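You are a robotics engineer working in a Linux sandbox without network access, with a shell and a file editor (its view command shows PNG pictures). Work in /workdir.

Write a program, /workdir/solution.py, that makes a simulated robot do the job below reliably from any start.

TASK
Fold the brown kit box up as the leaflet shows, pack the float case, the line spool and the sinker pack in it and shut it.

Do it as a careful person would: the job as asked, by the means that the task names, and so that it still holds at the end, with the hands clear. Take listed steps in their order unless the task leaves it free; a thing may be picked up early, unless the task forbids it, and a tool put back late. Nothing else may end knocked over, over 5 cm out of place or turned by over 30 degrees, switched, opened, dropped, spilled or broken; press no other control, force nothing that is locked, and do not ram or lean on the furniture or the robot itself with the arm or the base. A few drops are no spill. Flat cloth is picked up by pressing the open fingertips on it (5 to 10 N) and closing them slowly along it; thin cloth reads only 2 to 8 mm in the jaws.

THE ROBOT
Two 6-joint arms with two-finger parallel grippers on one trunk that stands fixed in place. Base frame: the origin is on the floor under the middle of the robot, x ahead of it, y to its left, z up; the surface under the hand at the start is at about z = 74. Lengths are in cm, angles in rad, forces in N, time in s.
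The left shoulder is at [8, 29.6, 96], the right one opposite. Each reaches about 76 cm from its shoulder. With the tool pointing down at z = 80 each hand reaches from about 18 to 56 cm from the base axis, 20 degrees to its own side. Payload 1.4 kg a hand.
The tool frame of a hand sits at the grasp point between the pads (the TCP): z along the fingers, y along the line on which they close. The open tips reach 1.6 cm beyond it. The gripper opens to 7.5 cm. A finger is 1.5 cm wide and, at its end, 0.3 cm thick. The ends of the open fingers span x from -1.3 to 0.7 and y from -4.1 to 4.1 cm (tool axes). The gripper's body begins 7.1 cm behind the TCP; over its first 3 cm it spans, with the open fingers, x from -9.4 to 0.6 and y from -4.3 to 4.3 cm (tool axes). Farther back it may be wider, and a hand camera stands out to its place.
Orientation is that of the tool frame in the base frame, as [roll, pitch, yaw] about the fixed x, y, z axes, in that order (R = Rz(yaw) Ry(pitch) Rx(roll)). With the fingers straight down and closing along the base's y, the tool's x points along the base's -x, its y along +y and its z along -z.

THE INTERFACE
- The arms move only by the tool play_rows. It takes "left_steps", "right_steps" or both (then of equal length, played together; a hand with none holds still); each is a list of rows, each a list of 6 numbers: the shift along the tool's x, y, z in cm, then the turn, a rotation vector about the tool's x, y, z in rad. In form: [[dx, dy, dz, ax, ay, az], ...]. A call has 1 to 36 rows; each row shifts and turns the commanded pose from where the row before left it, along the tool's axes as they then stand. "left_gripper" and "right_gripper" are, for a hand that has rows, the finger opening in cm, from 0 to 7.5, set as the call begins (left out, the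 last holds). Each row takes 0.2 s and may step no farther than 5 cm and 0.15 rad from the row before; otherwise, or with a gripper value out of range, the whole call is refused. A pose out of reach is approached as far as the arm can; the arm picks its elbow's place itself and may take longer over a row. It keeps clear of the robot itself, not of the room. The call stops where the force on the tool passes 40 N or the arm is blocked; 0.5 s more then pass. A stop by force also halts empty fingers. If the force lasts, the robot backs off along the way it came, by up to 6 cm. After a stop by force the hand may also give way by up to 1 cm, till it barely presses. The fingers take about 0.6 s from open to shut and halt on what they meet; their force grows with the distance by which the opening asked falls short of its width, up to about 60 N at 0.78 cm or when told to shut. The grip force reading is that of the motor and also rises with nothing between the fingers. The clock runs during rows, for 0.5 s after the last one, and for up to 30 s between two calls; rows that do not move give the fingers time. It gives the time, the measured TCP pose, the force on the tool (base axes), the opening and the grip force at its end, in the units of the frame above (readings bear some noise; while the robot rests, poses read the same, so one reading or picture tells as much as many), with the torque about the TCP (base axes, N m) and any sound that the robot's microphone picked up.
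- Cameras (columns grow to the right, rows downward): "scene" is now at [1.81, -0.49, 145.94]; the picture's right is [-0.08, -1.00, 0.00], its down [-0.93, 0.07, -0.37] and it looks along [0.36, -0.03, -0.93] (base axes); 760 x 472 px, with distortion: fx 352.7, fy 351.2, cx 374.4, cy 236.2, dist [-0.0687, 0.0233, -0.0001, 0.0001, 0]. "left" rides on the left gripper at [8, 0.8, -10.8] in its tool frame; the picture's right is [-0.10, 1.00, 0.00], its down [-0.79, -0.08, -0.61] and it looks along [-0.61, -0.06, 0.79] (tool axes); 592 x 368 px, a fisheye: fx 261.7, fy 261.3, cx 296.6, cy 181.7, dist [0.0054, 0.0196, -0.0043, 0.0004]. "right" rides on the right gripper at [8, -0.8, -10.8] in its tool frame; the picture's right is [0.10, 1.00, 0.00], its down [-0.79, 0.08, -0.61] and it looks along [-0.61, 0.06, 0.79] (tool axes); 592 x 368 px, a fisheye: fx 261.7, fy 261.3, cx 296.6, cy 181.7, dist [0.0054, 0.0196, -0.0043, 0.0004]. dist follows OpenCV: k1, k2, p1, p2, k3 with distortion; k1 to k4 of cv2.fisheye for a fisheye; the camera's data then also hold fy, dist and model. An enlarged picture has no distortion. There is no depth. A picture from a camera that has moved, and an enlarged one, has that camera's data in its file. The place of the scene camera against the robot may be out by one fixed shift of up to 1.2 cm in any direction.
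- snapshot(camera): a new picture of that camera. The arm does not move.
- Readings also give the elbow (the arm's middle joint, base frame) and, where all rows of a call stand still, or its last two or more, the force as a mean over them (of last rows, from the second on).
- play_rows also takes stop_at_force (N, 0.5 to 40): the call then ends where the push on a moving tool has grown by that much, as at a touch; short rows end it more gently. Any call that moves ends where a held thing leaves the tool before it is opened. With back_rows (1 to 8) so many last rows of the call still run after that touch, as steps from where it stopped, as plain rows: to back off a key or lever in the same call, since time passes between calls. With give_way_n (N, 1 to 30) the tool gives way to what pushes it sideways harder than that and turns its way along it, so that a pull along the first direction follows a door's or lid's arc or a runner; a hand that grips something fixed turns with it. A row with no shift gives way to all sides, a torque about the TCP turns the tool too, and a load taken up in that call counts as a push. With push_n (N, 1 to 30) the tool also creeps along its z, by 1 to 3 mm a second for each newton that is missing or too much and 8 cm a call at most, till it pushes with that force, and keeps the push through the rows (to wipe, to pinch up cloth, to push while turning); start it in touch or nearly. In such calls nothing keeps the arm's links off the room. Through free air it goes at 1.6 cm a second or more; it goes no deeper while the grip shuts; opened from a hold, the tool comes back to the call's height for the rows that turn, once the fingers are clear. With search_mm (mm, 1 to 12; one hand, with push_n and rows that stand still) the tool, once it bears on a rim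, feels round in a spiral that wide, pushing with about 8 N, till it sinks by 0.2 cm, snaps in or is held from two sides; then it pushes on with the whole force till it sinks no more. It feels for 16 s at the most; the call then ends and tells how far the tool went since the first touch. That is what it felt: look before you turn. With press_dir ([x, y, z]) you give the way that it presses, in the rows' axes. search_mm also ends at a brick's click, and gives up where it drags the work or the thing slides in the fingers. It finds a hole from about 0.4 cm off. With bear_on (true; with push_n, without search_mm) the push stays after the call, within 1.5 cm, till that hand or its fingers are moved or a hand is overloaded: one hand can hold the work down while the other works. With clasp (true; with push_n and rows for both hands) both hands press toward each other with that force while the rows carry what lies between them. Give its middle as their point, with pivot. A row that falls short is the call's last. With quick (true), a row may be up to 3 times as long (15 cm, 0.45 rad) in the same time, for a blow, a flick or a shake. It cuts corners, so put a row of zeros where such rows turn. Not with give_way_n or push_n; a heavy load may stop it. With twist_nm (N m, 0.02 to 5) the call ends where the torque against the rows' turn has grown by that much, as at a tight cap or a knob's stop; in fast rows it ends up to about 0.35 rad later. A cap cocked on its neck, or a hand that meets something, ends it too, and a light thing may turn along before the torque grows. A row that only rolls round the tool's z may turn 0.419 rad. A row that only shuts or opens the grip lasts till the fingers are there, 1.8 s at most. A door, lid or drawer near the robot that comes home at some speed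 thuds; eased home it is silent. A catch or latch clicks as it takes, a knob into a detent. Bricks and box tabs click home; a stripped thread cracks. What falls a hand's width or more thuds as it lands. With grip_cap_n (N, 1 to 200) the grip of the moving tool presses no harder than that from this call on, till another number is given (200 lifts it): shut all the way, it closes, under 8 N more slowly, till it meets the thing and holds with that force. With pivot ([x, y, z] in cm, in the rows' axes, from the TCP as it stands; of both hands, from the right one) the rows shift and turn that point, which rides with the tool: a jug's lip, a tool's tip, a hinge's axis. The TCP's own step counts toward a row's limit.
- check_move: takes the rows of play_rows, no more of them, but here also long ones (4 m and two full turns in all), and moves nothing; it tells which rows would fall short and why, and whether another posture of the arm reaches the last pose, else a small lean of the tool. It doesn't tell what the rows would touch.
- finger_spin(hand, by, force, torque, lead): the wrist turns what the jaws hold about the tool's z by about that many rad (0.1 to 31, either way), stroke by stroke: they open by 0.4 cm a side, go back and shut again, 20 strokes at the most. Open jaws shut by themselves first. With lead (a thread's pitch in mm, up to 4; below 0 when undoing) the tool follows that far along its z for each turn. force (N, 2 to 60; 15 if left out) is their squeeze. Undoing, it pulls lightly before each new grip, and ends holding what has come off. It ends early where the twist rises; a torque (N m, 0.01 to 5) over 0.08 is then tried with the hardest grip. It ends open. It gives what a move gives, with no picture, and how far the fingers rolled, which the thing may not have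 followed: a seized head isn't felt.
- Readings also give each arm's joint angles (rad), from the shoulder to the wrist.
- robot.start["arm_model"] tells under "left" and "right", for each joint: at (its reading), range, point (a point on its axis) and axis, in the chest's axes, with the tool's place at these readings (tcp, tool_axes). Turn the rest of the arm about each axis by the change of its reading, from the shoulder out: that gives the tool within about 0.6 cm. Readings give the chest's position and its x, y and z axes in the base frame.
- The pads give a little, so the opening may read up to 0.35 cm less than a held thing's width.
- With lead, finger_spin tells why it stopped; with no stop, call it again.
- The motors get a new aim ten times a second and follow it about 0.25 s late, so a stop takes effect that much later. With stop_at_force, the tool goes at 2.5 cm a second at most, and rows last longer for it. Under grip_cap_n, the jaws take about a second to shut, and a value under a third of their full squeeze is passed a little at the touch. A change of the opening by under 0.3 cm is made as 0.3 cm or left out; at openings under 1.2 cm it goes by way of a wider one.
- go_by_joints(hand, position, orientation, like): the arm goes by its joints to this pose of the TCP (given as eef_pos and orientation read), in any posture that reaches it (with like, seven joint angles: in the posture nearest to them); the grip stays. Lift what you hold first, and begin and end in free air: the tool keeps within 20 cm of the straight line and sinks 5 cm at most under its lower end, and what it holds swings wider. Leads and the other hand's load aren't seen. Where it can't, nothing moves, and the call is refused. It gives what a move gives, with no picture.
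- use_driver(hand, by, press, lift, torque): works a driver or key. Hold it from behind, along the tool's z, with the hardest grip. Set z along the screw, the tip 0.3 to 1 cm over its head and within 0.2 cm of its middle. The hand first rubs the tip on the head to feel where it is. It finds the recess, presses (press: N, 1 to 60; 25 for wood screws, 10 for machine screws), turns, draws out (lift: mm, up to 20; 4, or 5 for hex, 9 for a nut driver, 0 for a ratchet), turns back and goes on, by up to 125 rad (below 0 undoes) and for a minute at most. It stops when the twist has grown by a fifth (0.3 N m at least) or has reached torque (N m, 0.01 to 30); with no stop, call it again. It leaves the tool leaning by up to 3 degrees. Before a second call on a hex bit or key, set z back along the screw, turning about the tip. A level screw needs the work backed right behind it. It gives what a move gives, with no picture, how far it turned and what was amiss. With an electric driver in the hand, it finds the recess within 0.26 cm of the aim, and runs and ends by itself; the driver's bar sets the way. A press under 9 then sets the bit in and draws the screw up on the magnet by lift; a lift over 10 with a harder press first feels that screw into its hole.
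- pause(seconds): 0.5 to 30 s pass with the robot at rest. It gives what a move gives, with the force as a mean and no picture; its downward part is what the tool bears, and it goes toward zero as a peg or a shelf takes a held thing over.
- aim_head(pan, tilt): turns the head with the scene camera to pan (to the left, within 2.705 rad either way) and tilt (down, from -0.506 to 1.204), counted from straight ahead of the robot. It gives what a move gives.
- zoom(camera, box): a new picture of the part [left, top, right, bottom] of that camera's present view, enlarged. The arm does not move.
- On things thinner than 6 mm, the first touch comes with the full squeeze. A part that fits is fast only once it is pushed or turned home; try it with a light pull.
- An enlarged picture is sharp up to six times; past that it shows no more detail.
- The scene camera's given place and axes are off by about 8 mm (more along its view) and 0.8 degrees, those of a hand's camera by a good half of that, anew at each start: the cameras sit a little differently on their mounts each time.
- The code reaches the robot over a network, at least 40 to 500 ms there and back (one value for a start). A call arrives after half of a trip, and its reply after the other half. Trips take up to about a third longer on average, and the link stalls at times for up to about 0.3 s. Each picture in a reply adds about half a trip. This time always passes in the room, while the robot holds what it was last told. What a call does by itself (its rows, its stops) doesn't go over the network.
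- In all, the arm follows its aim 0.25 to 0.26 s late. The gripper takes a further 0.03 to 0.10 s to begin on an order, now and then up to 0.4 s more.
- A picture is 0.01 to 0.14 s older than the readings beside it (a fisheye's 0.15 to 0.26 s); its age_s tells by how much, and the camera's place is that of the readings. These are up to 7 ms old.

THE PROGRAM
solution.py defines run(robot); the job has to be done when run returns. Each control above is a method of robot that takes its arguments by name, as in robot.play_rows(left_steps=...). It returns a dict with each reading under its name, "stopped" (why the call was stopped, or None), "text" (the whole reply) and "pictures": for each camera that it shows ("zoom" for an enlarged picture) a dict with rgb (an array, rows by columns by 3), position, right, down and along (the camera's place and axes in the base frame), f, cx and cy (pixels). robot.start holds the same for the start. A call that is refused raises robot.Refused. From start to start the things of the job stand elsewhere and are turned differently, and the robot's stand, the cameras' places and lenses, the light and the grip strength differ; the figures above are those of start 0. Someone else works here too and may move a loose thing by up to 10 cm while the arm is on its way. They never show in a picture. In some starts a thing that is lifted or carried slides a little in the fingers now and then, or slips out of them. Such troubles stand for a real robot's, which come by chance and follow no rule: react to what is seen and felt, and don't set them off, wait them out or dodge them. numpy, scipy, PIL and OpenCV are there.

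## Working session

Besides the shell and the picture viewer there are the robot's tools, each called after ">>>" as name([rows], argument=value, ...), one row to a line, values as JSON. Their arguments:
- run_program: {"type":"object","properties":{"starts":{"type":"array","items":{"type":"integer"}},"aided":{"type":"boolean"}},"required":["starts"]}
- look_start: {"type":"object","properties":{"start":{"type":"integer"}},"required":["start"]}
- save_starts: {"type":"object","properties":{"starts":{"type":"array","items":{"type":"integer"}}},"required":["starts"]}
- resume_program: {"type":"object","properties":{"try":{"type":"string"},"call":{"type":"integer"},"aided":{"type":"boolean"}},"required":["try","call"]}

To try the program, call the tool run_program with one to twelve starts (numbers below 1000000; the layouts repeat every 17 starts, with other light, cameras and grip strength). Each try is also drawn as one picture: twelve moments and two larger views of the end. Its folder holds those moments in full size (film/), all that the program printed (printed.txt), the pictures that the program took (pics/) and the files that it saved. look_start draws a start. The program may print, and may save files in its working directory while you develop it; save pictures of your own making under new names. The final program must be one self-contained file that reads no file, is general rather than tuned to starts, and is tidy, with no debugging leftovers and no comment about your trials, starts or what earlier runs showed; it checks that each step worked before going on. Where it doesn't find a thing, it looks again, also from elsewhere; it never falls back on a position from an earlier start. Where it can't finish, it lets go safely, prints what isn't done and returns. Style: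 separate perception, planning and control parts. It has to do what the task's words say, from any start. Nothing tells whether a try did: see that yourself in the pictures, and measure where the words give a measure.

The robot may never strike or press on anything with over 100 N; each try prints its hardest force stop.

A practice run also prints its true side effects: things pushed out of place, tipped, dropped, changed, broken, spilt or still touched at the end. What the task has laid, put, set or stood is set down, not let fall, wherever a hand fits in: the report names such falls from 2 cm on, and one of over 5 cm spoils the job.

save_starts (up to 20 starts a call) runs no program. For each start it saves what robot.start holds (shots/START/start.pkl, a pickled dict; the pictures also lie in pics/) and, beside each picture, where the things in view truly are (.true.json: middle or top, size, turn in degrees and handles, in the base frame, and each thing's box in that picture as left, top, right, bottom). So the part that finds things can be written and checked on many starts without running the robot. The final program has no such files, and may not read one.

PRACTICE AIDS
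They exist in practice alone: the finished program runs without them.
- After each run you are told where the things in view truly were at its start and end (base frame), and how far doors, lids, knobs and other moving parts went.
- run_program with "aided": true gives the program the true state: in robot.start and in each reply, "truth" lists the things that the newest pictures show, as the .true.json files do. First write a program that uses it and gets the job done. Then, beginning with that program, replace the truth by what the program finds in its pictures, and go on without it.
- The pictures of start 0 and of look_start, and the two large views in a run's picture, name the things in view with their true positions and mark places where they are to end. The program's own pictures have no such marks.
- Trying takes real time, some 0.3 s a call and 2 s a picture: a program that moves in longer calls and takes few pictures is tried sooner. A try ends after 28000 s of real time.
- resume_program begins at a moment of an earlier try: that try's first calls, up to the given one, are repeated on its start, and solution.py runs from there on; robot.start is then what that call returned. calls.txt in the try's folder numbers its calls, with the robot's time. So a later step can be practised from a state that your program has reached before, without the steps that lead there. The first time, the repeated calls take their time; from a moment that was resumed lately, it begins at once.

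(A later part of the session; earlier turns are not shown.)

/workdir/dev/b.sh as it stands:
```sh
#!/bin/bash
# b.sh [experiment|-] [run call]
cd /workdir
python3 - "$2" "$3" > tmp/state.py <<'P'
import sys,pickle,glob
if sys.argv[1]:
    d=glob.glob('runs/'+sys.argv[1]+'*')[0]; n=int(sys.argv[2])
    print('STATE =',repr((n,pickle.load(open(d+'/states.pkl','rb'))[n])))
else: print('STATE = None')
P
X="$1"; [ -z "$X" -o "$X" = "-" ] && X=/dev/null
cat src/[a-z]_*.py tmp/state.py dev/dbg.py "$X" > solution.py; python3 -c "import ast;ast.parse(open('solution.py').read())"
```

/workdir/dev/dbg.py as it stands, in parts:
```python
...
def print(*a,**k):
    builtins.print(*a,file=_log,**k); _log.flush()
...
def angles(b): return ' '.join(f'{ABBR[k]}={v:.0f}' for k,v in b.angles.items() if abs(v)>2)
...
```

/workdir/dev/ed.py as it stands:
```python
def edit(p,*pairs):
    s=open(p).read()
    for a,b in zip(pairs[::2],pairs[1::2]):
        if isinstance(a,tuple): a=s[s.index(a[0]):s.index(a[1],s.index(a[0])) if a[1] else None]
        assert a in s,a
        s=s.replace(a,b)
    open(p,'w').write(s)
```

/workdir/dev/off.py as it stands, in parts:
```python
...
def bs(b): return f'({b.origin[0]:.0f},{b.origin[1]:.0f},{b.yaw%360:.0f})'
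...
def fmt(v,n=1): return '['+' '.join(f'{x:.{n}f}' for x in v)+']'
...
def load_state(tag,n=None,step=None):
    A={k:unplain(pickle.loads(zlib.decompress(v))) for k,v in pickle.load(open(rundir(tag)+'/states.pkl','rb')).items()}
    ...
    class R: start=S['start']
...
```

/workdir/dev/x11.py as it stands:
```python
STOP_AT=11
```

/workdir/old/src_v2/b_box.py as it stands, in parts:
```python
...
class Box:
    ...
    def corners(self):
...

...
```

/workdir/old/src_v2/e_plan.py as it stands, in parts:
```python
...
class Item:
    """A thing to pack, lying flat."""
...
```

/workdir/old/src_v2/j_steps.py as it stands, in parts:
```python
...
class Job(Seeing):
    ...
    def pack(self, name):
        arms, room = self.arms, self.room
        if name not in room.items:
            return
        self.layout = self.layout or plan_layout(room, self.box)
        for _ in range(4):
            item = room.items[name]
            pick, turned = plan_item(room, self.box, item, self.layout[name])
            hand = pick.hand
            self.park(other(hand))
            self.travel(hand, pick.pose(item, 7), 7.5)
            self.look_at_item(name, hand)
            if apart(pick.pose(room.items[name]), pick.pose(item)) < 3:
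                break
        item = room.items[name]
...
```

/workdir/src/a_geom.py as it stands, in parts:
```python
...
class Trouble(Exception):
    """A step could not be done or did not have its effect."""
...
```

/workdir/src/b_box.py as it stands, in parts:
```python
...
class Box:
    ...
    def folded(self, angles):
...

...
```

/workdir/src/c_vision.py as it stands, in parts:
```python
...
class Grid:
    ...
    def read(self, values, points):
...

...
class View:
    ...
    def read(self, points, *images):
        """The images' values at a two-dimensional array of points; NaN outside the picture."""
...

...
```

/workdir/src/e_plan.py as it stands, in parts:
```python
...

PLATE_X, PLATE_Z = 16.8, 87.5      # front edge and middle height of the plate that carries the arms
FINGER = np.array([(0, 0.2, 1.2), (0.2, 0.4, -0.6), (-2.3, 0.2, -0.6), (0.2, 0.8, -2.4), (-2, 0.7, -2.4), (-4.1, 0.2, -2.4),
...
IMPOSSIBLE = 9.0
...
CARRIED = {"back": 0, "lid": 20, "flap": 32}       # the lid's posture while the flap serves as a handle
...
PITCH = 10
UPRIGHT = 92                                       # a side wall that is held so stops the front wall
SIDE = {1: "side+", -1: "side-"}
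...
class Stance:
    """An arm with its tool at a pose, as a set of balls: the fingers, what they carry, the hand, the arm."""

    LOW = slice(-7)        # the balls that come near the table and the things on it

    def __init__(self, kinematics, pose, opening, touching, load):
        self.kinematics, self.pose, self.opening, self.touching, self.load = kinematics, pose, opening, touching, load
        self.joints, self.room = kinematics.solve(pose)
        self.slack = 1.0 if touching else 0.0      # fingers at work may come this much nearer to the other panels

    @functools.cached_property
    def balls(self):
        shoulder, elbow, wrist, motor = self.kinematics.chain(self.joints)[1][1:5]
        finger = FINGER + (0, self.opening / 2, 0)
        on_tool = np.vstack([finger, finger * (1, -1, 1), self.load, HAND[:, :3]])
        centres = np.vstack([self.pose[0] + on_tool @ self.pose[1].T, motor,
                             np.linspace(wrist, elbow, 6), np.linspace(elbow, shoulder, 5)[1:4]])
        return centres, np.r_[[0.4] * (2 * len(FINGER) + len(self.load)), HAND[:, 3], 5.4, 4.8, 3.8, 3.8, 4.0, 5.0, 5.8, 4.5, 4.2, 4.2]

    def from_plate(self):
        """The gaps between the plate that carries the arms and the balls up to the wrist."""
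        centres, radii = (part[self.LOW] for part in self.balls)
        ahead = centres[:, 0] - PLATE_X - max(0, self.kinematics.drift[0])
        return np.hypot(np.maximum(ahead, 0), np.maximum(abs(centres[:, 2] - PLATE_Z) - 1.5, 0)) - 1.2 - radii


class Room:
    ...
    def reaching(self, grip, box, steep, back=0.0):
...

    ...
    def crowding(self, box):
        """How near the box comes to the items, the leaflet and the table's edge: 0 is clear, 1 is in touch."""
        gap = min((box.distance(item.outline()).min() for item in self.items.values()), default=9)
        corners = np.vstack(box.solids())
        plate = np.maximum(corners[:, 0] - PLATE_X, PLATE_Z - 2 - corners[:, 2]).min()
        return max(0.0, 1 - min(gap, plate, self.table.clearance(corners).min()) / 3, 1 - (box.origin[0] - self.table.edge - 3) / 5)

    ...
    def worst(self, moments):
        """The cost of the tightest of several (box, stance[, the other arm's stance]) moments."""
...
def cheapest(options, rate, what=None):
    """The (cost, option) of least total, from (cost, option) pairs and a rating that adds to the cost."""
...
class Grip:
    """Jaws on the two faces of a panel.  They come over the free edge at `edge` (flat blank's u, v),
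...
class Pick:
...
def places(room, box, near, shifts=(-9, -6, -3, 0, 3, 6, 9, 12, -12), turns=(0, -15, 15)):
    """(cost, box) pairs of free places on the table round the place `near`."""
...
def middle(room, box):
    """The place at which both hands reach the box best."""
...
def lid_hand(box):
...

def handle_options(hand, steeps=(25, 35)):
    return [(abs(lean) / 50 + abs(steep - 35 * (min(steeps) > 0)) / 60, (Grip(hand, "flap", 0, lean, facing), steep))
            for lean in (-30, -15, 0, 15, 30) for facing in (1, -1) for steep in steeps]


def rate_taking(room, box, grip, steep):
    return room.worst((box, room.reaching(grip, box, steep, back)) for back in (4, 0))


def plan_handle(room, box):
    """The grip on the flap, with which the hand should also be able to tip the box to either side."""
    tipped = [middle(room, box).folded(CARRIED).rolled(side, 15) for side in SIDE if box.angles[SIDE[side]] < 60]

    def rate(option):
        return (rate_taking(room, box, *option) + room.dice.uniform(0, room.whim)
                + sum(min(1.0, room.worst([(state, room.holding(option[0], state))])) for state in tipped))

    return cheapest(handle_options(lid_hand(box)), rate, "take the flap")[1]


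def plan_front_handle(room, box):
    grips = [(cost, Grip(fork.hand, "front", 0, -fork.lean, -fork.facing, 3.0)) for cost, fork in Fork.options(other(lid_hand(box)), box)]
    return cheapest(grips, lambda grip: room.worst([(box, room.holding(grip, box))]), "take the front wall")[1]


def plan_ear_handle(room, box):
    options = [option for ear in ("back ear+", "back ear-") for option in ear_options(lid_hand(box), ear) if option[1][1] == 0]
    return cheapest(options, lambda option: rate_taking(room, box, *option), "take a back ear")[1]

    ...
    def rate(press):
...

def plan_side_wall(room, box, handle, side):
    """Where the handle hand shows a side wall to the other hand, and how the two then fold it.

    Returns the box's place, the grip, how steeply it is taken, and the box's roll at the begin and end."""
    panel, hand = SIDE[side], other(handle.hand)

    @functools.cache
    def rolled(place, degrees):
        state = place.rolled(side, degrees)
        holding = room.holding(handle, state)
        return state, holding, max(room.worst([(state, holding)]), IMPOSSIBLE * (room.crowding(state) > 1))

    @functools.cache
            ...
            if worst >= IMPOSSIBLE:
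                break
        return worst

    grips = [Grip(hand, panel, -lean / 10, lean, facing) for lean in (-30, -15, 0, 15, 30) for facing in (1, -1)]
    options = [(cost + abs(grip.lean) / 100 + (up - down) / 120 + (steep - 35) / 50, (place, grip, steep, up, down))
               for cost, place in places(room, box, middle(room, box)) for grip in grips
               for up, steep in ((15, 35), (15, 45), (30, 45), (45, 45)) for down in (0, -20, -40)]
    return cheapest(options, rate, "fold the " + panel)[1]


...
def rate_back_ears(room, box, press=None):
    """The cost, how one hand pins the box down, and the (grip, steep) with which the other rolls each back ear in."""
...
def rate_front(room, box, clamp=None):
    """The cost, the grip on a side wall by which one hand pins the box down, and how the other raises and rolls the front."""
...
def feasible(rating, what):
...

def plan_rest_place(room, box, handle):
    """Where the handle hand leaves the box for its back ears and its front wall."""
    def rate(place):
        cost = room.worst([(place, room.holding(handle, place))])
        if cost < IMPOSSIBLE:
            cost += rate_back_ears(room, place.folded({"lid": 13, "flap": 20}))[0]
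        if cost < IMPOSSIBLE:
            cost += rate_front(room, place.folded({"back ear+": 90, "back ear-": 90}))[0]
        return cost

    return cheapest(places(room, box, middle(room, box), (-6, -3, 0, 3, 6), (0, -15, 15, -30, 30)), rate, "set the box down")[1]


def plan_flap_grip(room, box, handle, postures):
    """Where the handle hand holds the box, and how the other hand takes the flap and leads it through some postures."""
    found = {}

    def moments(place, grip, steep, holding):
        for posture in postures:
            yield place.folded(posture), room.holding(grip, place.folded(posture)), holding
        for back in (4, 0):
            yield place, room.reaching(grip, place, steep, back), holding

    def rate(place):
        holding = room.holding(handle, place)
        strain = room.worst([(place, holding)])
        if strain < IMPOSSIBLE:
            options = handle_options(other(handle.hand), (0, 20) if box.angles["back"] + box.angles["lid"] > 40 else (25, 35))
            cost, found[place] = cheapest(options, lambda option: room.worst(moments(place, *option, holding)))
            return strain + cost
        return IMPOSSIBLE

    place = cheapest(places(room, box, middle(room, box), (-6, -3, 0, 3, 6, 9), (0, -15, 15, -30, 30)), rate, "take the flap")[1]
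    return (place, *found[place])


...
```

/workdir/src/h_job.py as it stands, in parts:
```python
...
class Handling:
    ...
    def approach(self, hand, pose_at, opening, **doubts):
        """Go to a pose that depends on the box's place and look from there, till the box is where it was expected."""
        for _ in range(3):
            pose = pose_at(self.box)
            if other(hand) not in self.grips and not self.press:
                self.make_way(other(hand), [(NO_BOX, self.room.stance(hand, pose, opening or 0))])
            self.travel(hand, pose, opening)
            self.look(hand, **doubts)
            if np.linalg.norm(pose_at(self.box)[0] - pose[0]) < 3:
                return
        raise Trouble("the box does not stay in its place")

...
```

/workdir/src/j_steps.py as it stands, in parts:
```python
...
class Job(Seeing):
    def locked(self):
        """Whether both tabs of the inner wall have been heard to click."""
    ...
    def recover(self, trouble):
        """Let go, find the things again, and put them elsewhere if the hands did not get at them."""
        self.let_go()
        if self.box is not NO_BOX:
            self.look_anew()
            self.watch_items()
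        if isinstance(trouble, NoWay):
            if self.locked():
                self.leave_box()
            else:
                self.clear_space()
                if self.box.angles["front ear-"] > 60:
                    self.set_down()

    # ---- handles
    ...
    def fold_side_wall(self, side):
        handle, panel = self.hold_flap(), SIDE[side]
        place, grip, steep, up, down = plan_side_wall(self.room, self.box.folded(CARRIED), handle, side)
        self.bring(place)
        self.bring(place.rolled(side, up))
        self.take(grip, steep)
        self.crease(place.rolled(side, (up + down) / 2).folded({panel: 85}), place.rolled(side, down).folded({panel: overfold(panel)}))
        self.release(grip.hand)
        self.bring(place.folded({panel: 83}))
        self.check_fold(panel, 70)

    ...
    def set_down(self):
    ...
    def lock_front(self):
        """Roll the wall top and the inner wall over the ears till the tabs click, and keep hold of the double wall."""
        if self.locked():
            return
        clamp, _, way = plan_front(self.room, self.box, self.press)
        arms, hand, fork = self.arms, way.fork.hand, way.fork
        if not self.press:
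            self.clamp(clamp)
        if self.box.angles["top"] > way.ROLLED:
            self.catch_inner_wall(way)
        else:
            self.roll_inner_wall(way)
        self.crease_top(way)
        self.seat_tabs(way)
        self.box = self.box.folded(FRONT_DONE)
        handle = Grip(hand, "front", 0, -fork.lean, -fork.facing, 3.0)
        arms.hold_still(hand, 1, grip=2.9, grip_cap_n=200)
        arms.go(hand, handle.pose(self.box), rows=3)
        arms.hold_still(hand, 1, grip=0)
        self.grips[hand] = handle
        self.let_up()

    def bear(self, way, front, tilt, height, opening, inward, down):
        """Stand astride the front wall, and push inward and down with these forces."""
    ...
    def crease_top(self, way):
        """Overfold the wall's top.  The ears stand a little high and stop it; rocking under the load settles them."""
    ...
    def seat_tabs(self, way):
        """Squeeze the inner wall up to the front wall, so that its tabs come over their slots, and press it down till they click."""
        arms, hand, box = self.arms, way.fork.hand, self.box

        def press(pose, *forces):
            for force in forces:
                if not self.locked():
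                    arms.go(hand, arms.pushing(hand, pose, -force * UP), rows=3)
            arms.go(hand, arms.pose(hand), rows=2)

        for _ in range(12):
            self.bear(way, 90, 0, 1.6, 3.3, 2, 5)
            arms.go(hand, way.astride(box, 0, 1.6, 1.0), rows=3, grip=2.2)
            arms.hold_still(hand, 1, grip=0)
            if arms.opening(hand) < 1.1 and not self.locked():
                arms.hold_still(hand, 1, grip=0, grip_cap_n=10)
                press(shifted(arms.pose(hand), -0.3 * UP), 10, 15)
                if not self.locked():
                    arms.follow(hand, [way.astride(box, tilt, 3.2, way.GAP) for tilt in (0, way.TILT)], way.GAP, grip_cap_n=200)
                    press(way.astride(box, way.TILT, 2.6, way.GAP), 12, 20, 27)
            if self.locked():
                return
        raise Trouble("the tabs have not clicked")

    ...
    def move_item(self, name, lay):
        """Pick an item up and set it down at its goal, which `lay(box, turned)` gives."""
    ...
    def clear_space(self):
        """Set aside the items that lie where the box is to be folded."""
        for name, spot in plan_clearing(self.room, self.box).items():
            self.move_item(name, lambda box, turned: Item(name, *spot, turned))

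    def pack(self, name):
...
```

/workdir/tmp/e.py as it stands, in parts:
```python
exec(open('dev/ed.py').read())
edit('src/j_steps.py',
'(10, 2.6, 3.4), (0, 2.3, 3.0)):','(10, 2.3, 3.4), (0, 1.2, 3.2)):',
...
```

```bash
cd /workdir; cp -r src old/src_074; python3 - <<'E'
exec(open('dev/ed.py').read())
edit('src/e_plan.py',
"PLATE_X, PLATE_Z = 16.8, 87.5      # front edge and middle height of the plate that carries the arms",
"PLATE_X, PLATE_Z = 16.8, (79.5, 89)                # the front and the span in height of the plate that carries the arms",
"np.maximum(abs(centres[:, 2] - PLATE_Z) - 1.5, 0))","centres[:, 2] - np.clip(centres[:, 2], *PLATE_Z))",
"PLATE_Z - 2 - corners[:, 2]","PLATE_Z[0] - corners[:, 2]",
"How near the box comes to the items, the leaflet and the table's edge:","How near the box comes to the items, the leaflet, the robot and the table's edge:",
('''    @functools.cache
    def rolled(place, degrees):''','''    def rate(option):
        place, grip, steep, up, down = option'''),
'''    @functools.cache
    def shown(place, roll, angle):
        state = place.rolled(side, roll).folded({panel: angle})
        holding = room.holding(handle, state)
        return state, holding, max(room.worst([(state, holding)]), IMPOSSIBLE * (room.crowding(state) > 1))

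    @functools.cache
    def rate_pose(place, grip, roll, angle, steep, back):
        state, holding, strain = shown(place, roll, angle)
        if strain >= IMPOSSIBLE:
            return IMPOSSIBLE
        stance = room.reaching(grip, state, steep, back) if back or steep else room.holding(grip, state)
        return max(strain, room.worst([(state, stance, holding)]))

''')
E
cat dev/t22.py; cat > dev/t52.py <<'E'
exec(open('/workdir/dev/off.py').read())
for tag,step,side in (('074_start31',3,-1),('074_start26',2,1)):
  J=load_state(tag,step=step); room=J.room
  print('edge',room.table.edge,room.table.back,{k:(fmt(i.centre[:2]),round(i.yaw)) for k,i in room.items.items()},J.grips,bs(J.box))
  handle=J.grips.get('right') or Grip('right','flap',0,0,1)
  t=time.time()
  try:
    place,grip,steep,up,down=plan_side_wall(room,J.box.folded(CARRIED),handle,side)
    print(bs(place),grip,steep,up,down,time.time()-t)
  except Trouble as e: print(e,time.time()-t)
E
OMP_NUM_THREADS=1 python3 dev/t52.py; grep -n "^==\|^trouble\|^not done\|^END" runs/074_start26/log.txt | cut -c1-150 | head -14
```

```text
src_=open('/workdir/dev/fake.py').read().split("if __name__")[0]; exec(src_)
def why(room,box,st,beside):
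    centres,radii=st.balls; near=centres[:-7]; r=radii[:-7]
    o={'room':st.room,'plate':st.from_plate().min(),'table':(near[:,2]-TABLE_Z-r).min(),'boxF':(box.distance(near[:18])-r[:18]).min(),'boxH':(box.distance(near[18:])-r[18:]).min(),
       'leaf':(room.table.clearance(near)-r).min(),'items':min([(i.distance(near)-r).min() for i in room.items.values()]+[99])}
    if beside is not None:
        c,q=beside.balls; o['arm']=(np.linalg.norm(centres[:,None]-c,axis=2)-radii[:,None]-q).min()
    return ' '.join(f'{k}={v:.2f}' for k,v in o.items())
_route=route
def route(room,box,hand,a,b,opening,beside):
    try: return _route(room,box,hand,a,b,opening,beside)
    except Trouble:
        print('  opening',opening,bs(box))
        for n,p in (('a',a),('b',b)):
            st=room.stance(hand,p,opening); print('  ',n,p[0],p[1][:,2],st.joints,why(room,box,st,beside))
        print('   other',beside.pose[0])
        raise
if __name__=='__main__':
  for n in map(int,sys.argv[1:]): trial(n)
edge 19.0 59.5 {'float case': ('[28.4 46.7]', 336), 'line spool': ('[48.2 46.7]', 0), 'sinker pack': ('[35.8 -34.8]', -3)} {'right': right flap along 0 lean 0 facing 1} (42,15,180)
(33,12,195) left side- along 0.0 lean 0 facing -1 45 45 0 1.1837329864501953
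edge 18.5 60.5 {'float case': ('[34.5 40.4]', 345), 'line spool': ('[47.1 42.8]', 0), 'sinker pack': ('[34.0 -31.4]', 87)} {} (33,15,162)
(42,12,180) left side+ along 0.0 lean 0 facing 1 45 15 -20 1.1332073211669922
1:== 0 find the things #0 0s (0.0,0.0,0)  B[32.7 14.6]161
27:== 1 make room for folding #42 80s (32.7,14.8,162)  B[32.7 14.6]162
36:trouble: the right hand does not hold the sinker pack
54:trouble: the right hand does not hold the sinker pack
62:== 2 fold side wall +1 #76 128s (32.7,14.8,162)  B[32.7 14.6]162
109:trouble: no way to fold the side+
126:trouble: no way to fold the side+
139:trouble: no way to fold the side+
165:== 3 fold side wall -1 #213 318s (42.0,12.1,180) L=21 fl=31 s+=82 fe+=-1 be+=-1 s-=1 B[41.8 12.0]180
180:== 4 fold front ear+ #232 356s (38.8,12.2,181) L=21 fl=32 s+=81 w+=1 fe+=-1 be+=-1 s-=84 fe-=-1 be-=-1 B[38.7 12.2]180
191:== 5 fold front ear- #245 384s (42.1,6.7,166) B=-1 L=10 fl=40 s+=80 w+=1 fe+=84 be+=-1 s-=84 fe-=-1 be-=-1 B[42.1 6.7]166
202:== 6 set the box down #258 414s (36.8,3.3,179) F=1 B=-1 L=10 fl=39 s+=80 w+=1 fe+=84 be+=-1 s-=84 fe-=84 be-=-1 B[36.8 3.5]179
208:== 7 fold back ear+ #265 419s (36.3,3.4,180) F=1 B=-2 L=12 fl=30 s+=80 w+=1 fe+=84 be+=-1 s-=84 fe-=84 be-=-1 B[36.0 3.2]180/1
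220:== 8 fold back ear- #280 452s (36.1,3.3,180) T=1 B=-1 L=13 fl=30 s+=78 w+=1 fe+=84 be+=92 s-=84 fe-=84 be-=-1 B[36.0 3.2]180
```

```bash
cd /workdir; sed -n '27,61p' runs/074_start26/log.txt | cut -c1-140; sed -n '100,152p' runs/074_start26/log.txt | grep -v "^  #.*[lr][0-9]\[\|item" | cut -c1-160;  sed -n '104,109p' runs/074_start26/log.txt | cut -c1-160
```

```text
== 1 make room for folding #42 80s (32.7,14.8,162)  B[32.7 14.6]162
  #43 87s r21[-15.6 38.2 7.3] F[-0 -1 -0] w7.5/0  B[32.7 14.6]161
  item #44 sinker 0.78 True [35.1 -26.6] 108 true [35.2 -26.9 74.9] -73.0
  #45 89s r7[-15.3 38.2 0.3] F[0 -0 0] w7.5/0 
  #46 91s r1[-15.2 38.3 0.2] F[-1 1 1] w4.4/22 
  #47 93s r4[-15.4 38.2 4.3] F[-2 -0 0] w3.4/0 
!! 47 stopped in row 4 (right hand): the held thing left the tool; the commanded pose is now the measured one [0 -0 -0] [-2 0 -0]
  #48 94s l2[16.4 -22.3 24.1] F[0 0 -0] w7.5/0 
  #49 94s r1[-15.2 38.3 4.4] F[-0 -0 -1] w0.0/34 
trouble: the right hand does not hold the sinker pack
  #50 95s r1[-15.3 38.3 4.4] F[-1 -0 1] w0.0/34 
  #51 96s r3[-15.4 38.3 8.9] F[0 0 0] w0.0/34 
  #52 102s r23[-9.7 56.5 24.4] F[1 1 0] w0.0/34  B[32.7 14.6]162
 look #55 mis0 err [0.1 -0.2 0.0][0 0 -0] L+4 w++5 | prior [0.1 -0.2 0.0][0 0 -0] 
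  item #56 float  0.68 True [34.5 40.5] 345 true [34.5 40.1 74.9] -16.0
  item #56 line s 0.73 True [47.0 42.9] 0 true [46.9 42.6 74.8] -95.0
  item #57 sinker 0.81 True [34.8 -26.2] 114 true [34.9 -26.2 74.9] -66.0
  #58 108s r23[-15.0 38.0 7.3] F[-1 -0 -1] w7.5/0  B[32.7 14.6]161
  item #59 sinker 0.75 True [34.8 -25.9] 114 true [34.9 -26.2 74.9] -66.0
  #60 110s r7[-14.8 37.7 0.4] F[-1 0 -0] w7.5/0 
  #61 112s r1[-14.8 37.7 0.3] F[0 1 -1] w4.4/23 
  #62 114s r4[-14.7 37.8 4.3] F[0 0 2] w4.4/22 
  #63 119s r29[-16.5 43.4 4.3] F[1 0 -0] w0.0/0 
!! 63 stopped in row 15 (right hand): the held thing left the tool; the commanded pose is now the measured one [1 -0 0] [1 -0 0]
  #64 120s l2[16.4 -22.3 24.1] F[-0 0 -1] w7.5/0 
  #65 123s r15[-17.9 46.5 4.4] F[-0 -1 -0] w0.0/0 
 look #68 mis2 err [0.1 -0.2 0.0][-0 0 0] w++6 | prior [0.1 -0.2 0.0][0 0 0] L+4 w++5
trouble: the right hand does not hold the sinker pack
  #69 124s r1[-17.8 46.6 4.4] F[-1 0 0] w0.0/0 
  #70 126s r3[-17.8 46.6 8.8] F[-1 0 0] w0.0/0 
  #71 128s r7[-9.5 56.7 24.4] F[-0 1 -0] w0.0/0  B[32.7 14.6]162
 look #74 mis0 err [0.1 -0.2 0.0][0 0 -0] L+4 w++6 | prior [0.1 -0.2 0.0][0 0 -0] w++6
  item #75 float  0.69 True [34.5 40.4] 345 true [34.5 40.1 74.9] -16.0
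  item #75 line s 0.74 True [47.1 42.8] 0 true [46.9 42.6 74.8] -95.0
  item #76 sinker 0.79 True [34.0 -31.4] 87 true [33.9 -31.5 74.9] -93.0
  #137 228s r10[-0.8 31.5 12.5] F[1 0 -0] w3.0/0 L=17 fl=1
 look #142 mis0 err [-0.0 -0.2 -0.0][-0 -0 -0] w++6 | prior [-0.0 -0.2 0.0][0 0 -0] L-4 fl
 look #146 mis0 err [-0.1 -0.2 0.0][-0 0 -0] w++5 | prior [-0.0 -0.2 0.0][0 0 -0] w++6
trouble: no way to fold the side+
  #154 249s l21[2.3 -26.1 24.5] F[1 0 0] w0.0/41  B[28.8 16.2]186
  #155 251s r10[10.4 57.3 24.2] F[-2 -0 1] w4.5/0  B[28.8 16.2]185
 look #158 mis2 err [0.0 -0.3 -0.0][0 0 0] T-4 | prior [0.3 -0.1 0.0][0 0 1] L-9 fl+2
  #161 255s r10[-0.1 31.6 9.4] F[0 0 0] w7.5/0  B[28.8 16.2]186
 look #164 mis0 err [0.0 -0.3 -0.0][-0 0 -0] T-4 | prior [0.0 -0.2 0.0][0 0 -0] T-4
trouble: no way to fold the side+
  #170 266s r10[10.3 57.7 24.2] F[0 -0 -1] w4.5/0 L=19
 look #173 mis0 err [-0.0 -0.3 0.0][0 0 -0] T-4 I+4 fe++5 | prior [0.1 -0.0 0.0][0 0 0] T-4 L-8 
  #175 269s r11[-0.1 31.3 9.2] F[-1 -0 -1] w7.5/0 L=18
 look #178 mis2 err [0.0 -0.3 -0.0][-0 0 0] T-4 fe++5 | prior [-0.0 -0.3 0.0][0 0 -0] T-4 I+
trouble: no way to fold the side+
  #184 280s r11[9.9 57.9 24.3] F[1 0 1] w4.5/0 B=1 L=16
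 look #187 mis0 err [0.0 -0.3 -0.0][0 0 0] T-7 I+5 s++4 | prior [0.2 -0.0 0.0][0 0 0] T-4 L-6 
  #189 284s r11[0.0 30.5 9.2] F[1 -1 -0] w7.5/0 B=-0 L=18
 look #192 mis2 err [0.1 -0.3 -0.0][-0 0 0] T-7 I+5 | prior [0.0 -0.3 0.0][0 0 0] T-7 I+5 
  #143 233s r9[0.0 32.0 7.9] F[-0 0 -1] w7.5/0 
 look #146 mis0 err [-0.1 -0.2 0.0][-0 0 -0] w++5 | prior [-0.0 -0.2 0.0][0 0 -0] w++6
  #147 235s r5[0.0 29.6 4.5] F[-1 1 -0] w7.5/0 
  #148 237s r4[0.1 28.9 6.2] F[0 -0 -0] w0.2/58 L=18 fl=35 B[28.8 16.1]186
  #149 238s r1[0.1 28.9 6.2] F[-0 -0 0] w0.2/58 
trouble: no way to fold the side+
```

```bash
cd /workdir; python3 - <<'E'
exec(open('dev/ed.py').read())
edit('src/e_plan.py',
('def handle_options(hand','def rate_taking'),
'''def handle_options(hand, steeps=(25, 35)):
    grips = [Grip(hand, "flap", 0, lean, facing) for lean in (-30, -15, 0, 15, 30) for facing in (1, -1)]
    return [(abs(grip.lean) / 50 + abs(steep - 35 * (min(steeps) > 0)) / 60, (grip, steep)) for grip in grips for steep in steeps]


''',
('def plan_handle(room','def plan_front_handle'),
'''def plan_handle(room, box):
    """The grip on the flap; where there is a choice, one with which the side walls can then be folded."""
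    @functools.cache
    def folding(grip):
        state, cost = box.folded(CARRIED), 0.0
        for side, panel in SIDE.items():
            if state.angles[panel] < 60:
                cost += np.clip(rate_side_wall(room, state, grip, side)[0] - 1.2, 0, 2.5)
                state = state.folded({panel: SIDE_REST})
        return cost

    def rate(option):
        cost = rate_taking(room, box, *option)
        return cost if cost >= IMPOSSIBLE else cost + folding(option[0]) + room.dice.uniform(0, room.whim)

    return cheapest(handle_options(lid_hand(box)), rate, "take the flap")[1]


''',
('def plan_side_wall(room','    panel, hand = SIDE[side]'),
'''def rate_side_wall(room, box, handle, side):
    """The cost; where the handle hand shows a side wall to the other hand, and how the two then fold it.

    That is the box's place, the grip, how steeply it is taken, and the box's roll at the begin and end."""
''',
'''    return cheapest(options, rate, "fold the " + panel)[1]
''','''    return cheapest(options, rate)


def plan_side_wall(room, box, handle, side):
    return feasible(rate_side_wall(room, box, handle, side), "fold the " + SIDE[side])[0]
''',
'''UPRIGHT = 92 ''','''SIDE_REST = 83                                     # to which a folded side wall springs back
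UPRIGHT = 92 ''',
('def plan_rest_place','def plan_flap_grip'),
'''def plan_rest_place(room, box, handle):
    """Where the handle hand leaves the box; once its front ears are in, that is a place for the back ears and the front wall."""
    def rate(place):
        cost = room.worst([(place, room.holding(handle, place))])
        if cost < IMPOSSIBLE and box.angles["front ear-"] > 60:
            cost += rate_back_ears(room, place.folded({"lid": 13, "flap": 20}))[0]
            if cost < IMPOSSIBLE:
                cost += rate_front(room, place.folded({"back ear+": 90, "back ear-": 90}))[0]
        return cost

    return cheapest(places(room, box, middle(room, box), (-6, -3, 0, 3, 6, 9), (0, -15, 15, -30, 30)), rate, "set the box down")[1]


''')
edit('src/j_steps.py',
'''                self.clear_space()
                if self.box.angles["front ear-"] > 60:
                    self.set_down()
''','''                self.clear_space()
                self.set_down()
''',
"place.folded({panel: 83})","place.folded({panel: SIDE_REST})",
'''            self.move_item(name, lambda box, turned: Item(name, *spot, turned))
''','''            with contextlib.suppress(NoWay):
                self.move_item(name, lambda box, turned: Item(name, *spot, turned))
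''')
E
cat dev/fake.py | head -70; (OMP_NUM_THREADS=1 python3 dev/t22.py 0 1 2 3 4 5 6 7 8 > tmp/o1.txt 2>&1 &) ; OMP_NUM_THREADS=1 python3 dev/t22.py 9 10 11 12 13 14 15 16 > tmp/o2.txt 2>&1; sleep 45; cut -c1-330 tmp/o1.txt tmp/o2.txt
```

```text
# runs the whole job on a perfect robot with a perfect belief: checks planning and routes
exec(open('/workdir/dev/off.py').read())
class Robot:
    def __init__(s,n):
        s.start=dict(start(n)); s.state={k:v for k,v in s.start.items()}; s.t=0; s.calls=0
        s.K={h:Kinematics(s.start,h) for h in HANDS}
        s.pose={h:(np.array(s.start[h+'_eef_pos']),Rotation.from_euler('xyz',s.start[h+'_orientation']).as_matrix()) for h in HANDS}
        s.width=0.2
    def reply(s): s.calls+=1; return {**s.state,'stopped':None,'text':'click'*('lock' in s.J.now),'clock':s.t}
    def pause(s,seconds): s.t+=seconds; return s.reply()
    def play_rows(s,**k):
        for h in HANDS:
            if h+'_steps' in k:
                p,R=s.pose[h]
                for r in k[h+'_steps']:
                    p,R=p+R@r[:3],R@rot(r[3:]); q,room=s.K[h].solve((p,R))
                    if room<-0.02: s.notes.add(f'limit {h[0]}{s.J.now}')
                s.pose[h]=p,R; n=len(k[h+'_steps'])
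                s.state[h+'_eef_pos']=p; s.state[h+'_orientation']=Rotation.from_matrix(R).as_euler('xyz'); s.state[h+'_joint angles']=np.insert(q,2,0)
                if h+'_gripper' in k: s.state[h+'_gripper_width']=max(k[h+'_gripper'],s.width)
        s.t+=0.2*n+0.8; return s.reply()
def trial(n,verbose=False,tweak=None):
    R=Robot(n); R.notes=set(); J=R.J=Job(R); _,J.room,J.box=setup(n); J.now='park'
    if tweak: tweak(J)
    J.look=lambda *a,**k:None; J.look_at_item=lambda *a,**k:True; J.locate=lambda *a:None; J.watch_items=lambda:None; J.check_item=lambda *a:None; J.check_fold=lambda *a:None
    _s=J.push_blank; J.push_blank=lambda d,p:(print('  push',d.edge,d.fork,d.tilt,bs(J.box),bs(p)),_s(d,p)); _c=J.clamp; J.clamp=lambda g:(R.notes.add(str(g)),_c(g))
    _t=J.arms.tip; J.arms.tip=lambda *a:J.box.point(0,33,0) if 'side' in J.now else _t(*a)
    out=[]; t0=time.time()
    try:
        for h in HANDS: J.park(h)
        for what,step in J.steps()[1:]:
            J.now=what; t=time.time(); t1=R.t
            try: step()
            except Trouble as e:
                if 'does not come up' not in str(e): raise
            if what.startswith('make room') and R.t>t1+5: R.notes.add('cleared')
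            out.append(f'{bs(J.box)}'+(f'{time.time()-t:.0f}s' if time.time()-t>4 else ''))
        res='ok'
    except Trouble as e:
        res=f'FAIL {J.now}: {e} {bs(J.box)}'
        if verbose: raise
    print(n,res,f'cpu {time.time()-t0:.0f} robot {R.t:.0f}',*sorted(R.notes),*(out if verbose else []),flush=True)
    return J
if __name__=='__main__':
    for n in map(int,sys.argv[1:]): trial(n,len(sys.argv)==2)
  push (5, 33, 0) right fork lean 0 facing 1 25 (32,10,207) (30,15,202)
0 ok cpu 16 robot 579 right side+ along -2.5 lean -45 facing -1
1 ok cpu 16 robot 572 right side+ along -2.5 lean -45 facing -1
2 ok cpu 16 robot 586 cleared right side+ along -2.5 lean -45 facing -1
3 ok cpu 23 robot 564 right side+ along -2.5 lean -45 facing -1
4 ok cpu 18 robot 567 right side+ along -2.5 lean -45 facing -1
5 ok cpu 20 robot 568 right side+ along -2.5 lean -45 facing -1
6 ok cpu 14 robot 576 right side+ along -2.5 lean -45 facing -1
7 ok cpu 19 robot 575 right side+ along -2.5 lean -45 facing -1
8 ok cpu 14 robot 576 right side+ along -2.5 lean -45 facing -1
  push (5, -19.1, 180) left fork lean 0 facing -1 5 (33,15,162) (31,11,166)
  push (-5, 33, 0) right fork lean -15 facing 1 5 (31,11,166) (32,17,171)
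  push (5, -19.1, 180) left fork lean 30 facing -1 25 (32,17,171) (30,6,182)
9 ok cpu 31 robot 616 cleared right side+ along -2.5 lean -45 facing -1
10 ok cpu 16 robot 585 right side+ along -2.5 lean -45 facing -1
11 ok cpu 14 robot 571 right side+ along -2.5 lean -45 facing -1
12 ok cpu 15 robot 562 right side+ along -2.5 lean -45 facing -1
13 ok cpu 15 robot 575 right side+ along -2.5 lean -45 facing -1
  push (-5, 33, 0) right fork lean -15 facing 1 25 (37,13,149) (40,21,157)
  push (5, -19.1, 180) left fork lean 0 facing -1 5 (40,21,157) (37,13,165)
  push (5, -19.1, 180) left fork lean 0 facing -1 5 (37,13,165) (34,5,174)
14 ok cpu 26 robot 628 cleared right side+ along -2.5 lean -45 facing -1
15 ok cpu 19 robot 560 left side- along 2.5 lean 45 facing 1
  push (-13.77, 6, 90) left fork lean -30 facing -1 5 (46,18,210) (35,12,211)
16 ok cpu 21 robot 599 cleared right side+ along -2.5 lean -45 facing -1
```

```bash
cd /workdir; sed -n '/^== 10 /,/^== 11 /p' runs/074_start21/log.txt > tmp/l.txt; wc -l tmp/l.txt; head -48 tmp/l.txt | cut -c1-130; grep -n "trouble\|!!" tmp/l.txt | cut -c1-120
```

```text
216 tmp/l.txt
== 10 lock the inner wall #195 360s (44.2,-2.9,165) F=48 T=1 I=1 L=14 fl=20 s+=92 w+=1 fe+=89 be+=92 s-=82 fe-=85 be-=92 B[44.0 -2
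  #196 363s l9[2.0 -18.1 3.2] F[1 1 0] w4.3/0 
 look #198 mis0 err [-0.0 0.1 0.0][0 -0 0] fl+4 fe+-5 | prior [-0.2 -0.1 0.0][0 0 0] fe+-5
  #199 370s l28[2.1 -6.3 4.7] F[0 2 -6] w4.3/2 F=90 T=66 I=15 s-=85 fe-=98
  #200 371s l3[2.1 -6.5 4.5] F[-0 2 -6] w3.7/4 T=68 I=22 fe-=97
  #201 372s l3[2.1 -6.9 4.5] F[1 1 -4] w3.0/5 T=69 I=27 s-=86 fe-=96
  #202 374s l3[2.0 -7.2 4.5] F[1 2 -4] w2.4/10 T=70 I=35 fe-=94
  #203 375s l3[1.9 -7.8 4.3] F[-0 -5 -8] w2.3/7 F=89 T=72
  #204 376s l3[2.0 -7.2 4.3] F[1 3 -11] w2.3/5 T=74 I=33 s-=87 fe-=93
  #205 377s l3[1.9 -7.9 4.0] F[2 -5 -11] w2.3/6 T=76 I=36
  #206 378s l3[2.1 -7.3 4.1] F[0 4 -12] w2.2/4 
  #207 380s l3[2.1 -8.1 3.4] F[1 -5 -12] w2.2/5 F=88 T=88 I=48 s-=89 fe-=89
  #208 381s l3[2.2 -7.3 2.9] F[2 1 -9] w2.2/4 T=91 I=55
  #209 382s l3[2.3 -7.9 2.1] F[2 -8 -9] w2.3/6 F=89 T=96 I=58
  #210 383s l3[2.5 -7.3 2.1] F[-0 1 -10] w2.3/7 I=57 s-=90
  #211 384s l3[2.6 -6.9 1.8] F[-1 1 -3] w2.6/2 I=55
  #212 386s l3[2.6 -6.8 1.2] F[-3 2 -4] w2.6/2 T=97 I=58
  #214 393s l3[2.5 -6.5 0.7] F[-1 2 -2] w3.2/3 
  #215 394s l3[2.5 -7.4 0.8] F[-3 -1 3] w2.3/13 T=89 I=74
  #216 396s l1[2.5 -8.0 0.9] F[-2 -0 4] w0.8/60 F=90 T=71 I=110 s-=88
  #217 397s l1[2.5 -7.9 0.9] F[-1 1 4] w0.9/13 
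  #218 398s l3[2.4 -8.0 0.6] F[-4 -0 -10] w0.9/13 
  #219 400s l3[2.4 -8.0 0.4] F[-0 -0 -11] w0.9/10 
  #220 401s l2[2.5 -8.0 0.7] F[-0 -1 -0] w0.9/10 
  #221 403s l8[1.8 -7.6 4.2] F[1 0 0] w2.7/0 T=70
  #222 404s l3[2.1 -7.6 3.0] F[-3 -0 -11] w2.8/6 I=109
  #223 406s l3[2.1 -7.7 2.7] F[2 -1 -18] w2.9/11 
  #224 407s l3[2.1 -7.7 2.5] F[0 -2 -24] w2.9/12 
  #225 408s l4[2.1 -7.4 3.3] F[-3 -1 -1] w2.9/7 
  #226 410s l7[2.4 -6.5 0.6] F[-2 3 -1] w3.4/1 F=88 T=67 I=84 B[44.1 -2.9]165
  #227 412s l3[2.3 -7.6 1.3] F[-2 -1 1] w2.1/1 F=89 T=71 I=94 B[44.1 -3.0]165
  #228 413s l1[2.3 -8.0 1.3] F[-2 2 -1] w0.8/60 F=90 T=70 I=110 B[44.1 -3.0]164
  #229 414s l1[2.3 -8.0 1.3] F[-3 0 -0] w0.9/12 
  #230 415s l3[2.3 -8.0 1.1] F[-2 -1 -10] w0.9/13 
  #231 416s l3[2.3 -8.0 0.4] F[0 -0 -12] w0.9/11 
  #232 417s l2[2.3 -8.0 0.7] F[-1 -2 -0] w0.9/10 
  #233 420s l8[2.0 -7.8 4.3] F[-1 0 -1] w2.7/0 F=85 T=61 I=65 s-=87
  #234 421s l3[2.0 -7.8 3.1] F[1 -1 -10] w2.8/5 I=74
  #235 422s l3[2.1 -7.9 2.8] F[1 -2 -16] w2.9/9 T=66 I=70 s-=88
  #236 424s l3[2.1 -7.8 2.4] F[2 -4 -25] w2.9/15 T=72 I=68
  #237 425s l4[2.0 -7.5 3.2] F[-4 -2 -1] w2.9/11 I=65 s-=89
  #238 427s l7[2.0 -6.6 0.7] F[0 2 -1] w3.4/2 F=87 T=70 I=81
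  #239 428s l3[2.1 -7.6 1.4] F[2 -2 0] w2.1/1 F=89 T=71 I=94
  #240 430s l1[2.1 -8.0 1.4] F[1 -1 -0] w0.8/51 F=90 I=110
  #241 431s l1[2.1 -7.9 1.4] F[2 -2 0] w0.9/12  B[44.1 -3.0]165
  #242 432s l3[2.1 -8.0 1.1] F[-1 0 -11] w0.9/13 
  #243 433s l3[2.1 -8.0 0.9] F[-0 0 -14] w0.9/13 
  #244 434s l2[2.2 -8.0 1.2] F[-3 -0 0] w0.9/12 
162:trouble: the tabs have not clicked
```

```bash
cd /workdir; sed -n '158,216p' tmp/l.txt | grep -v item | cut -c1-130; for d in runs/074_start{17,18,29,30,33,26} runs/070_start4; do echo "$d: $(sed -n '/^== 10 /,/^== 11 /p' $d/log.txt | grep -A1 'w0.[78]/[56][0-9]' | head -1| cut -c1-110) || $(sed -n '/^== 10 /,/^== 11 /p' $d/log.txt | grep -i click | cut -c1-60 | tr '\n' ' ')"; done
```

```text
  #354 590s l3[2.4 -7.9 3.0] F[-0 -2 -11] w2.8/6 F=84 T=60 I=77 s-=89 B[44.4 -3.1]164
  #355 591s l3[2.4 -7.9 2.7] F[-1 -2 -17] w2.9/10 T=62 I=75
  #356 592s l3[2.5 -7.9 2.4] F[1 -3 -24] w2.9/13 T=64 I=74
  #357 594s l4[2.4 -7.7 3.2] F[-3 -0 -2] w2.9/11 
trouble: the tabs have not clicked
  #358 595s l1[2.2 -7.7 3.3] F[-1 0 -1] w4.5/0 F=71 T=55 I=64 fe-=88
  #359 596s l4[2.5 -11.3 5.5] F[-1 -1 0] w4.5/0 F=53 I=63 fe+=89 s-=88 fe-=86 B[44.4 -3.1]165
  #360 597s r3[8.5 2.2 3.1] F[0 0 0] w0.2/60 B=-1 B[44.1 -3.2]165
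  #361 598s r1[8.5 2.2 3.1] F[-0 -1 -0] w4.0/0 F=52 s+=87 fe+=86 s-=87
  #362 600s r3[8.7 5.7 6.3] F[1 1 1] w4.0/0 
  #363 603s l14[31.5 -38.2 24.3] F[1 0 1] w4.5/0  B[44.1 -3.2]164
  #364 608s r23[9.1 42.8 24.5] F[0 -0 1] w4.0/0  B[44.1 -3.2]165
 look #367 mis0 err [-0.1 -0.1 -0.0][0 0 -0] T+21 I-22 s++6 | prior [0.2 -0.2 0.0][0 0 0] I-21 L-6
  #369 614s r23[8.4 5.3 5.7] F[0 -1 0] w4.0/0  B[44.1 -3.2]164
 look #372 mis0 err [0.1 -0.1 0.0][-0 -0 0] T+21 I-21 | prior [-0.1 -0.1 0.0][0 0 0] T+21 I-
  #373 617s r5[8.9 2.4 3.0] F[-1 1 -0] w4.0/0  B[44.1 -3.2]165
  #374 618s r4[8.7 2.4 3.0] F[-0 -0 -1] w0.2/60 s+=89 B[44.1 -3.2]164
  #375 619s r1[8.7 2.4 3.0] F[-0 0 0] w0.2/60 
  #376 620s r4[9.0 3.0 2.3] F[-0 -0 -19] w0.2/60 B=-0 s+=91 fe+=88 B[44.0 -3.4]164
  #377 624s l14[2.0 -11.0 7.1] F[-1 -0 0] w7.5/0 
 look #379 mis0 err [-0.0 0.1 0.0][-0 0 0] T+20 I-22 fl+4 fe+-4 | prior [0.0 -0.3 0.0][0 0 1] T+21 I-2
  #380 626s l3[1.9 -8.4 5.0] F[0 0 0] w7.5/0 
  #381 627s l3[2.1 -6.6 5.9] F[2 3 1] w7.5/1 F=69 T=52 I=61 fe-=88 B[44.0 -3.4]164/1
  #382 628s l3[2.2 -5.3 6.4] F[-0 4 1] w7.5/1 F=90 fe+=90 s-=86 fe-=93 B[44.0 -3.5]163
  #383 629s l3[2.2 -5.6 5.8] F[1 5 0] w5.8/2 s+=92 B[44.0 -3.6]163
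  #384 630s l3[2.3 -6.2 4.3] F[3 3 -0] w4.2/0 
  #385 632s l3[2.6 -7.0 2.8] F[-3 1 -3] w3.6/1 F=87 T=56 I=74 fe-=89
  #386 633s l3[2.6 -7.1 2.7] F[3 -1 0] w2.9/0 T=62 I=80 s-=87
  #387 634s l3[2.6 -7.5 2.6] F[-1 -1 0] w2.2/3 F=88 T=66 I=89
  #388 636s l3[2.5 -7.9 2.4] F[3 -8 -2] w2.2/4 T=67
  #389 637s l3[2.6 -7.2 2.5] F[-1 2 -5] w2.2/4 
  #390 638s l3[2.5 -7.9 2.2] F[3 -7 -6] w2.3/5 T=69
  #391 639s l3[2.7 -7.3 2.3] F[-2 1 -8] w2.3/5 I=88
  #392 640s l3[2.6 -7.9 2.1] F[2 -9 -9] w2.3/6 T=71 s-=88
  #393 642s l3[2.6 -7.3 2.1] F[1 1 -11] w2.3/6 I=86
  #394 643s l3[2.6 -7.9 2.0] F[-0 -10 -10] w2.3/7 T=73
  #395 644s l3[2.6 -7.3 2.0] F[2 -1 -10] w2.3/7 I=84
  #396 645s l3[3.0 -6.9 1.3] F[1 2 -1] w2.6/1 
  #397 646s l3[3.0 -6.8 0.1] F[-3 2 -2] w2.6/1 I=87
  #399 654s l3[2.7 -6.6 0.3] F[1 2 -2] w3.1/4 T=71 I=84
  #400 655s l3[2.3 -7.5 1.3] F[2 -2 0] w2.2/1 F=90 T=73 I=93 fe-=91
  #401 656s l1[2.4 -8.0 1.3] F[-1 -1 1] w0.8/60 T=70 I=110
  #402 657s l1[2.4 -8.0 1.3] F[-1 -0 1] w0.9/12 
  #403 658s l3[2.4 -7.9 0.9] F[-1 -1 -10] w0.9/13 T=74 I=106 fe-=90
  #404 660s l3[2.4 -8.0 0.5] F[-1 -0 -12] w0.9/11 T=78 I=102 s-=89
  #405 661s l2[2.5 -7.9 0.9] F[-1 1 -2] w0.9/10 
  #406 663s l8[2.0 -7.5 4.1] F[2 1 1] w2.7/0 I=101
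  #407 665s l3[2.1 -7.7 3.0] F[-1 -3 -10] w2.8/5 T=81 I=98 heard: click, click
  #408 666s l2[2.0 -7.6 3.5] F[-2 -1 0] w2.7/0 
  #409 667s l1[1.8 -7.7 3.4] F[0 -1 0] w3.0/0 
  #410 669s l8[0.1 -8.0 2.2] F[1 0 -0] w3.0/0 
  #411 670s l1[0.1 -7.8 2.2] F[-1 1 0] w0.9/61 I=99 B[44.0 -3.5]164
  #412 671s r3[8.7 2.3 3.1] F[1 -0 0] w0.2/60 B=-2 s+=91 B[44.0 -3.6]164
  #413 672s r1[8.9 2.6 2.9] F[1 1 0] w4.0/0 
  #414 674s r3[9.0 5.9 6.3] F[1 1 2] w4.0/0 
== 11 fold the back wall #414 674s (44.0,-3.5,164) F=90 T=81 I=99 B=-1 L=15 fl=20 s+=91 w+=1 fe+=90 be+=92 s-=89 fe-=90 be-=92 B[4
runs/074_start17:   #232 416s l1[2.2 -7.9 1.4] F[1 -1 1] w0.8/60 F=90 T=69 I=111 B[33.3 2.8]179 ||   #238 424s l3[2.6 -8.0 3.2] F[0 -0 -10] w2.8/4 T=81 I=98 he 
runs/074_start18:  ||   #226 431s l3[2.0 -8.1 1.1] F[1 -0 -14] w0.9/12 T=80 I=100  
runs/074_start29:   #221 430s l1[2.4 -7.9 1.5] F[-2 1 0] w0.8/51 F=90 T=71 I=109 ||   #224 434s l3[2.2 -8.0 1.1] F[-1 -2 -14] w0.9/9 T=80 I=100  
runs/074_start30:  ||   #225 454s l3[2.6 -8.0 0.8] F[0 0 -15] w0.9/11 T=81 I=99 he 
runs/074_start33:  ||   #244 448s l3[2.3 -8.1 0.9] F[0 1 -15] w0.9/13 T=80 I=100 h 
runs/074_start26:  ||   #349 567s l3[2.3 -7.8 2.9] F[0 -1 -9] w2.8/3  heard: click 
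runs/070_start4:   #215 437s l1[2.3 -7.9 1.9] F[-1 0 -1] w0.8/60 T=69 I=111 B[43.8 -3.4]164 ||   #234 467s l3[2.2 -7.6 3.0] F[1 -1 -12] w2.8/6 T=80 I=99 he 
```

```bash
cd /workdir; python3 - <<'E'
exec(open('dev/ed.py').read())
edit('src/j_steps.py',
'''        self.crease_top(way)
        self.seat_tabs(way)
''','''        for _ in range(3):
            self.crease_top(way)
            self.seat_tabs(way)
            if self.locked():
                break
        else:
            raise Trouble("the tabs have not clicked")
''',
"        for _ in range(12):\n            self.bear(way, 90, 0, 1.6","        for _ in range(4):\n            self.bear(way, 90, 0, 1.6",
'''            if self.locked():
                return
        raise Trouble("the tabs have not clicked")

    def fold_by_flap''','''            if self.locked():
                return

    def fold_by_flap''')
E
dev/b.sh dev/x11.py 074_start21 195
```

```text
(no output)
```

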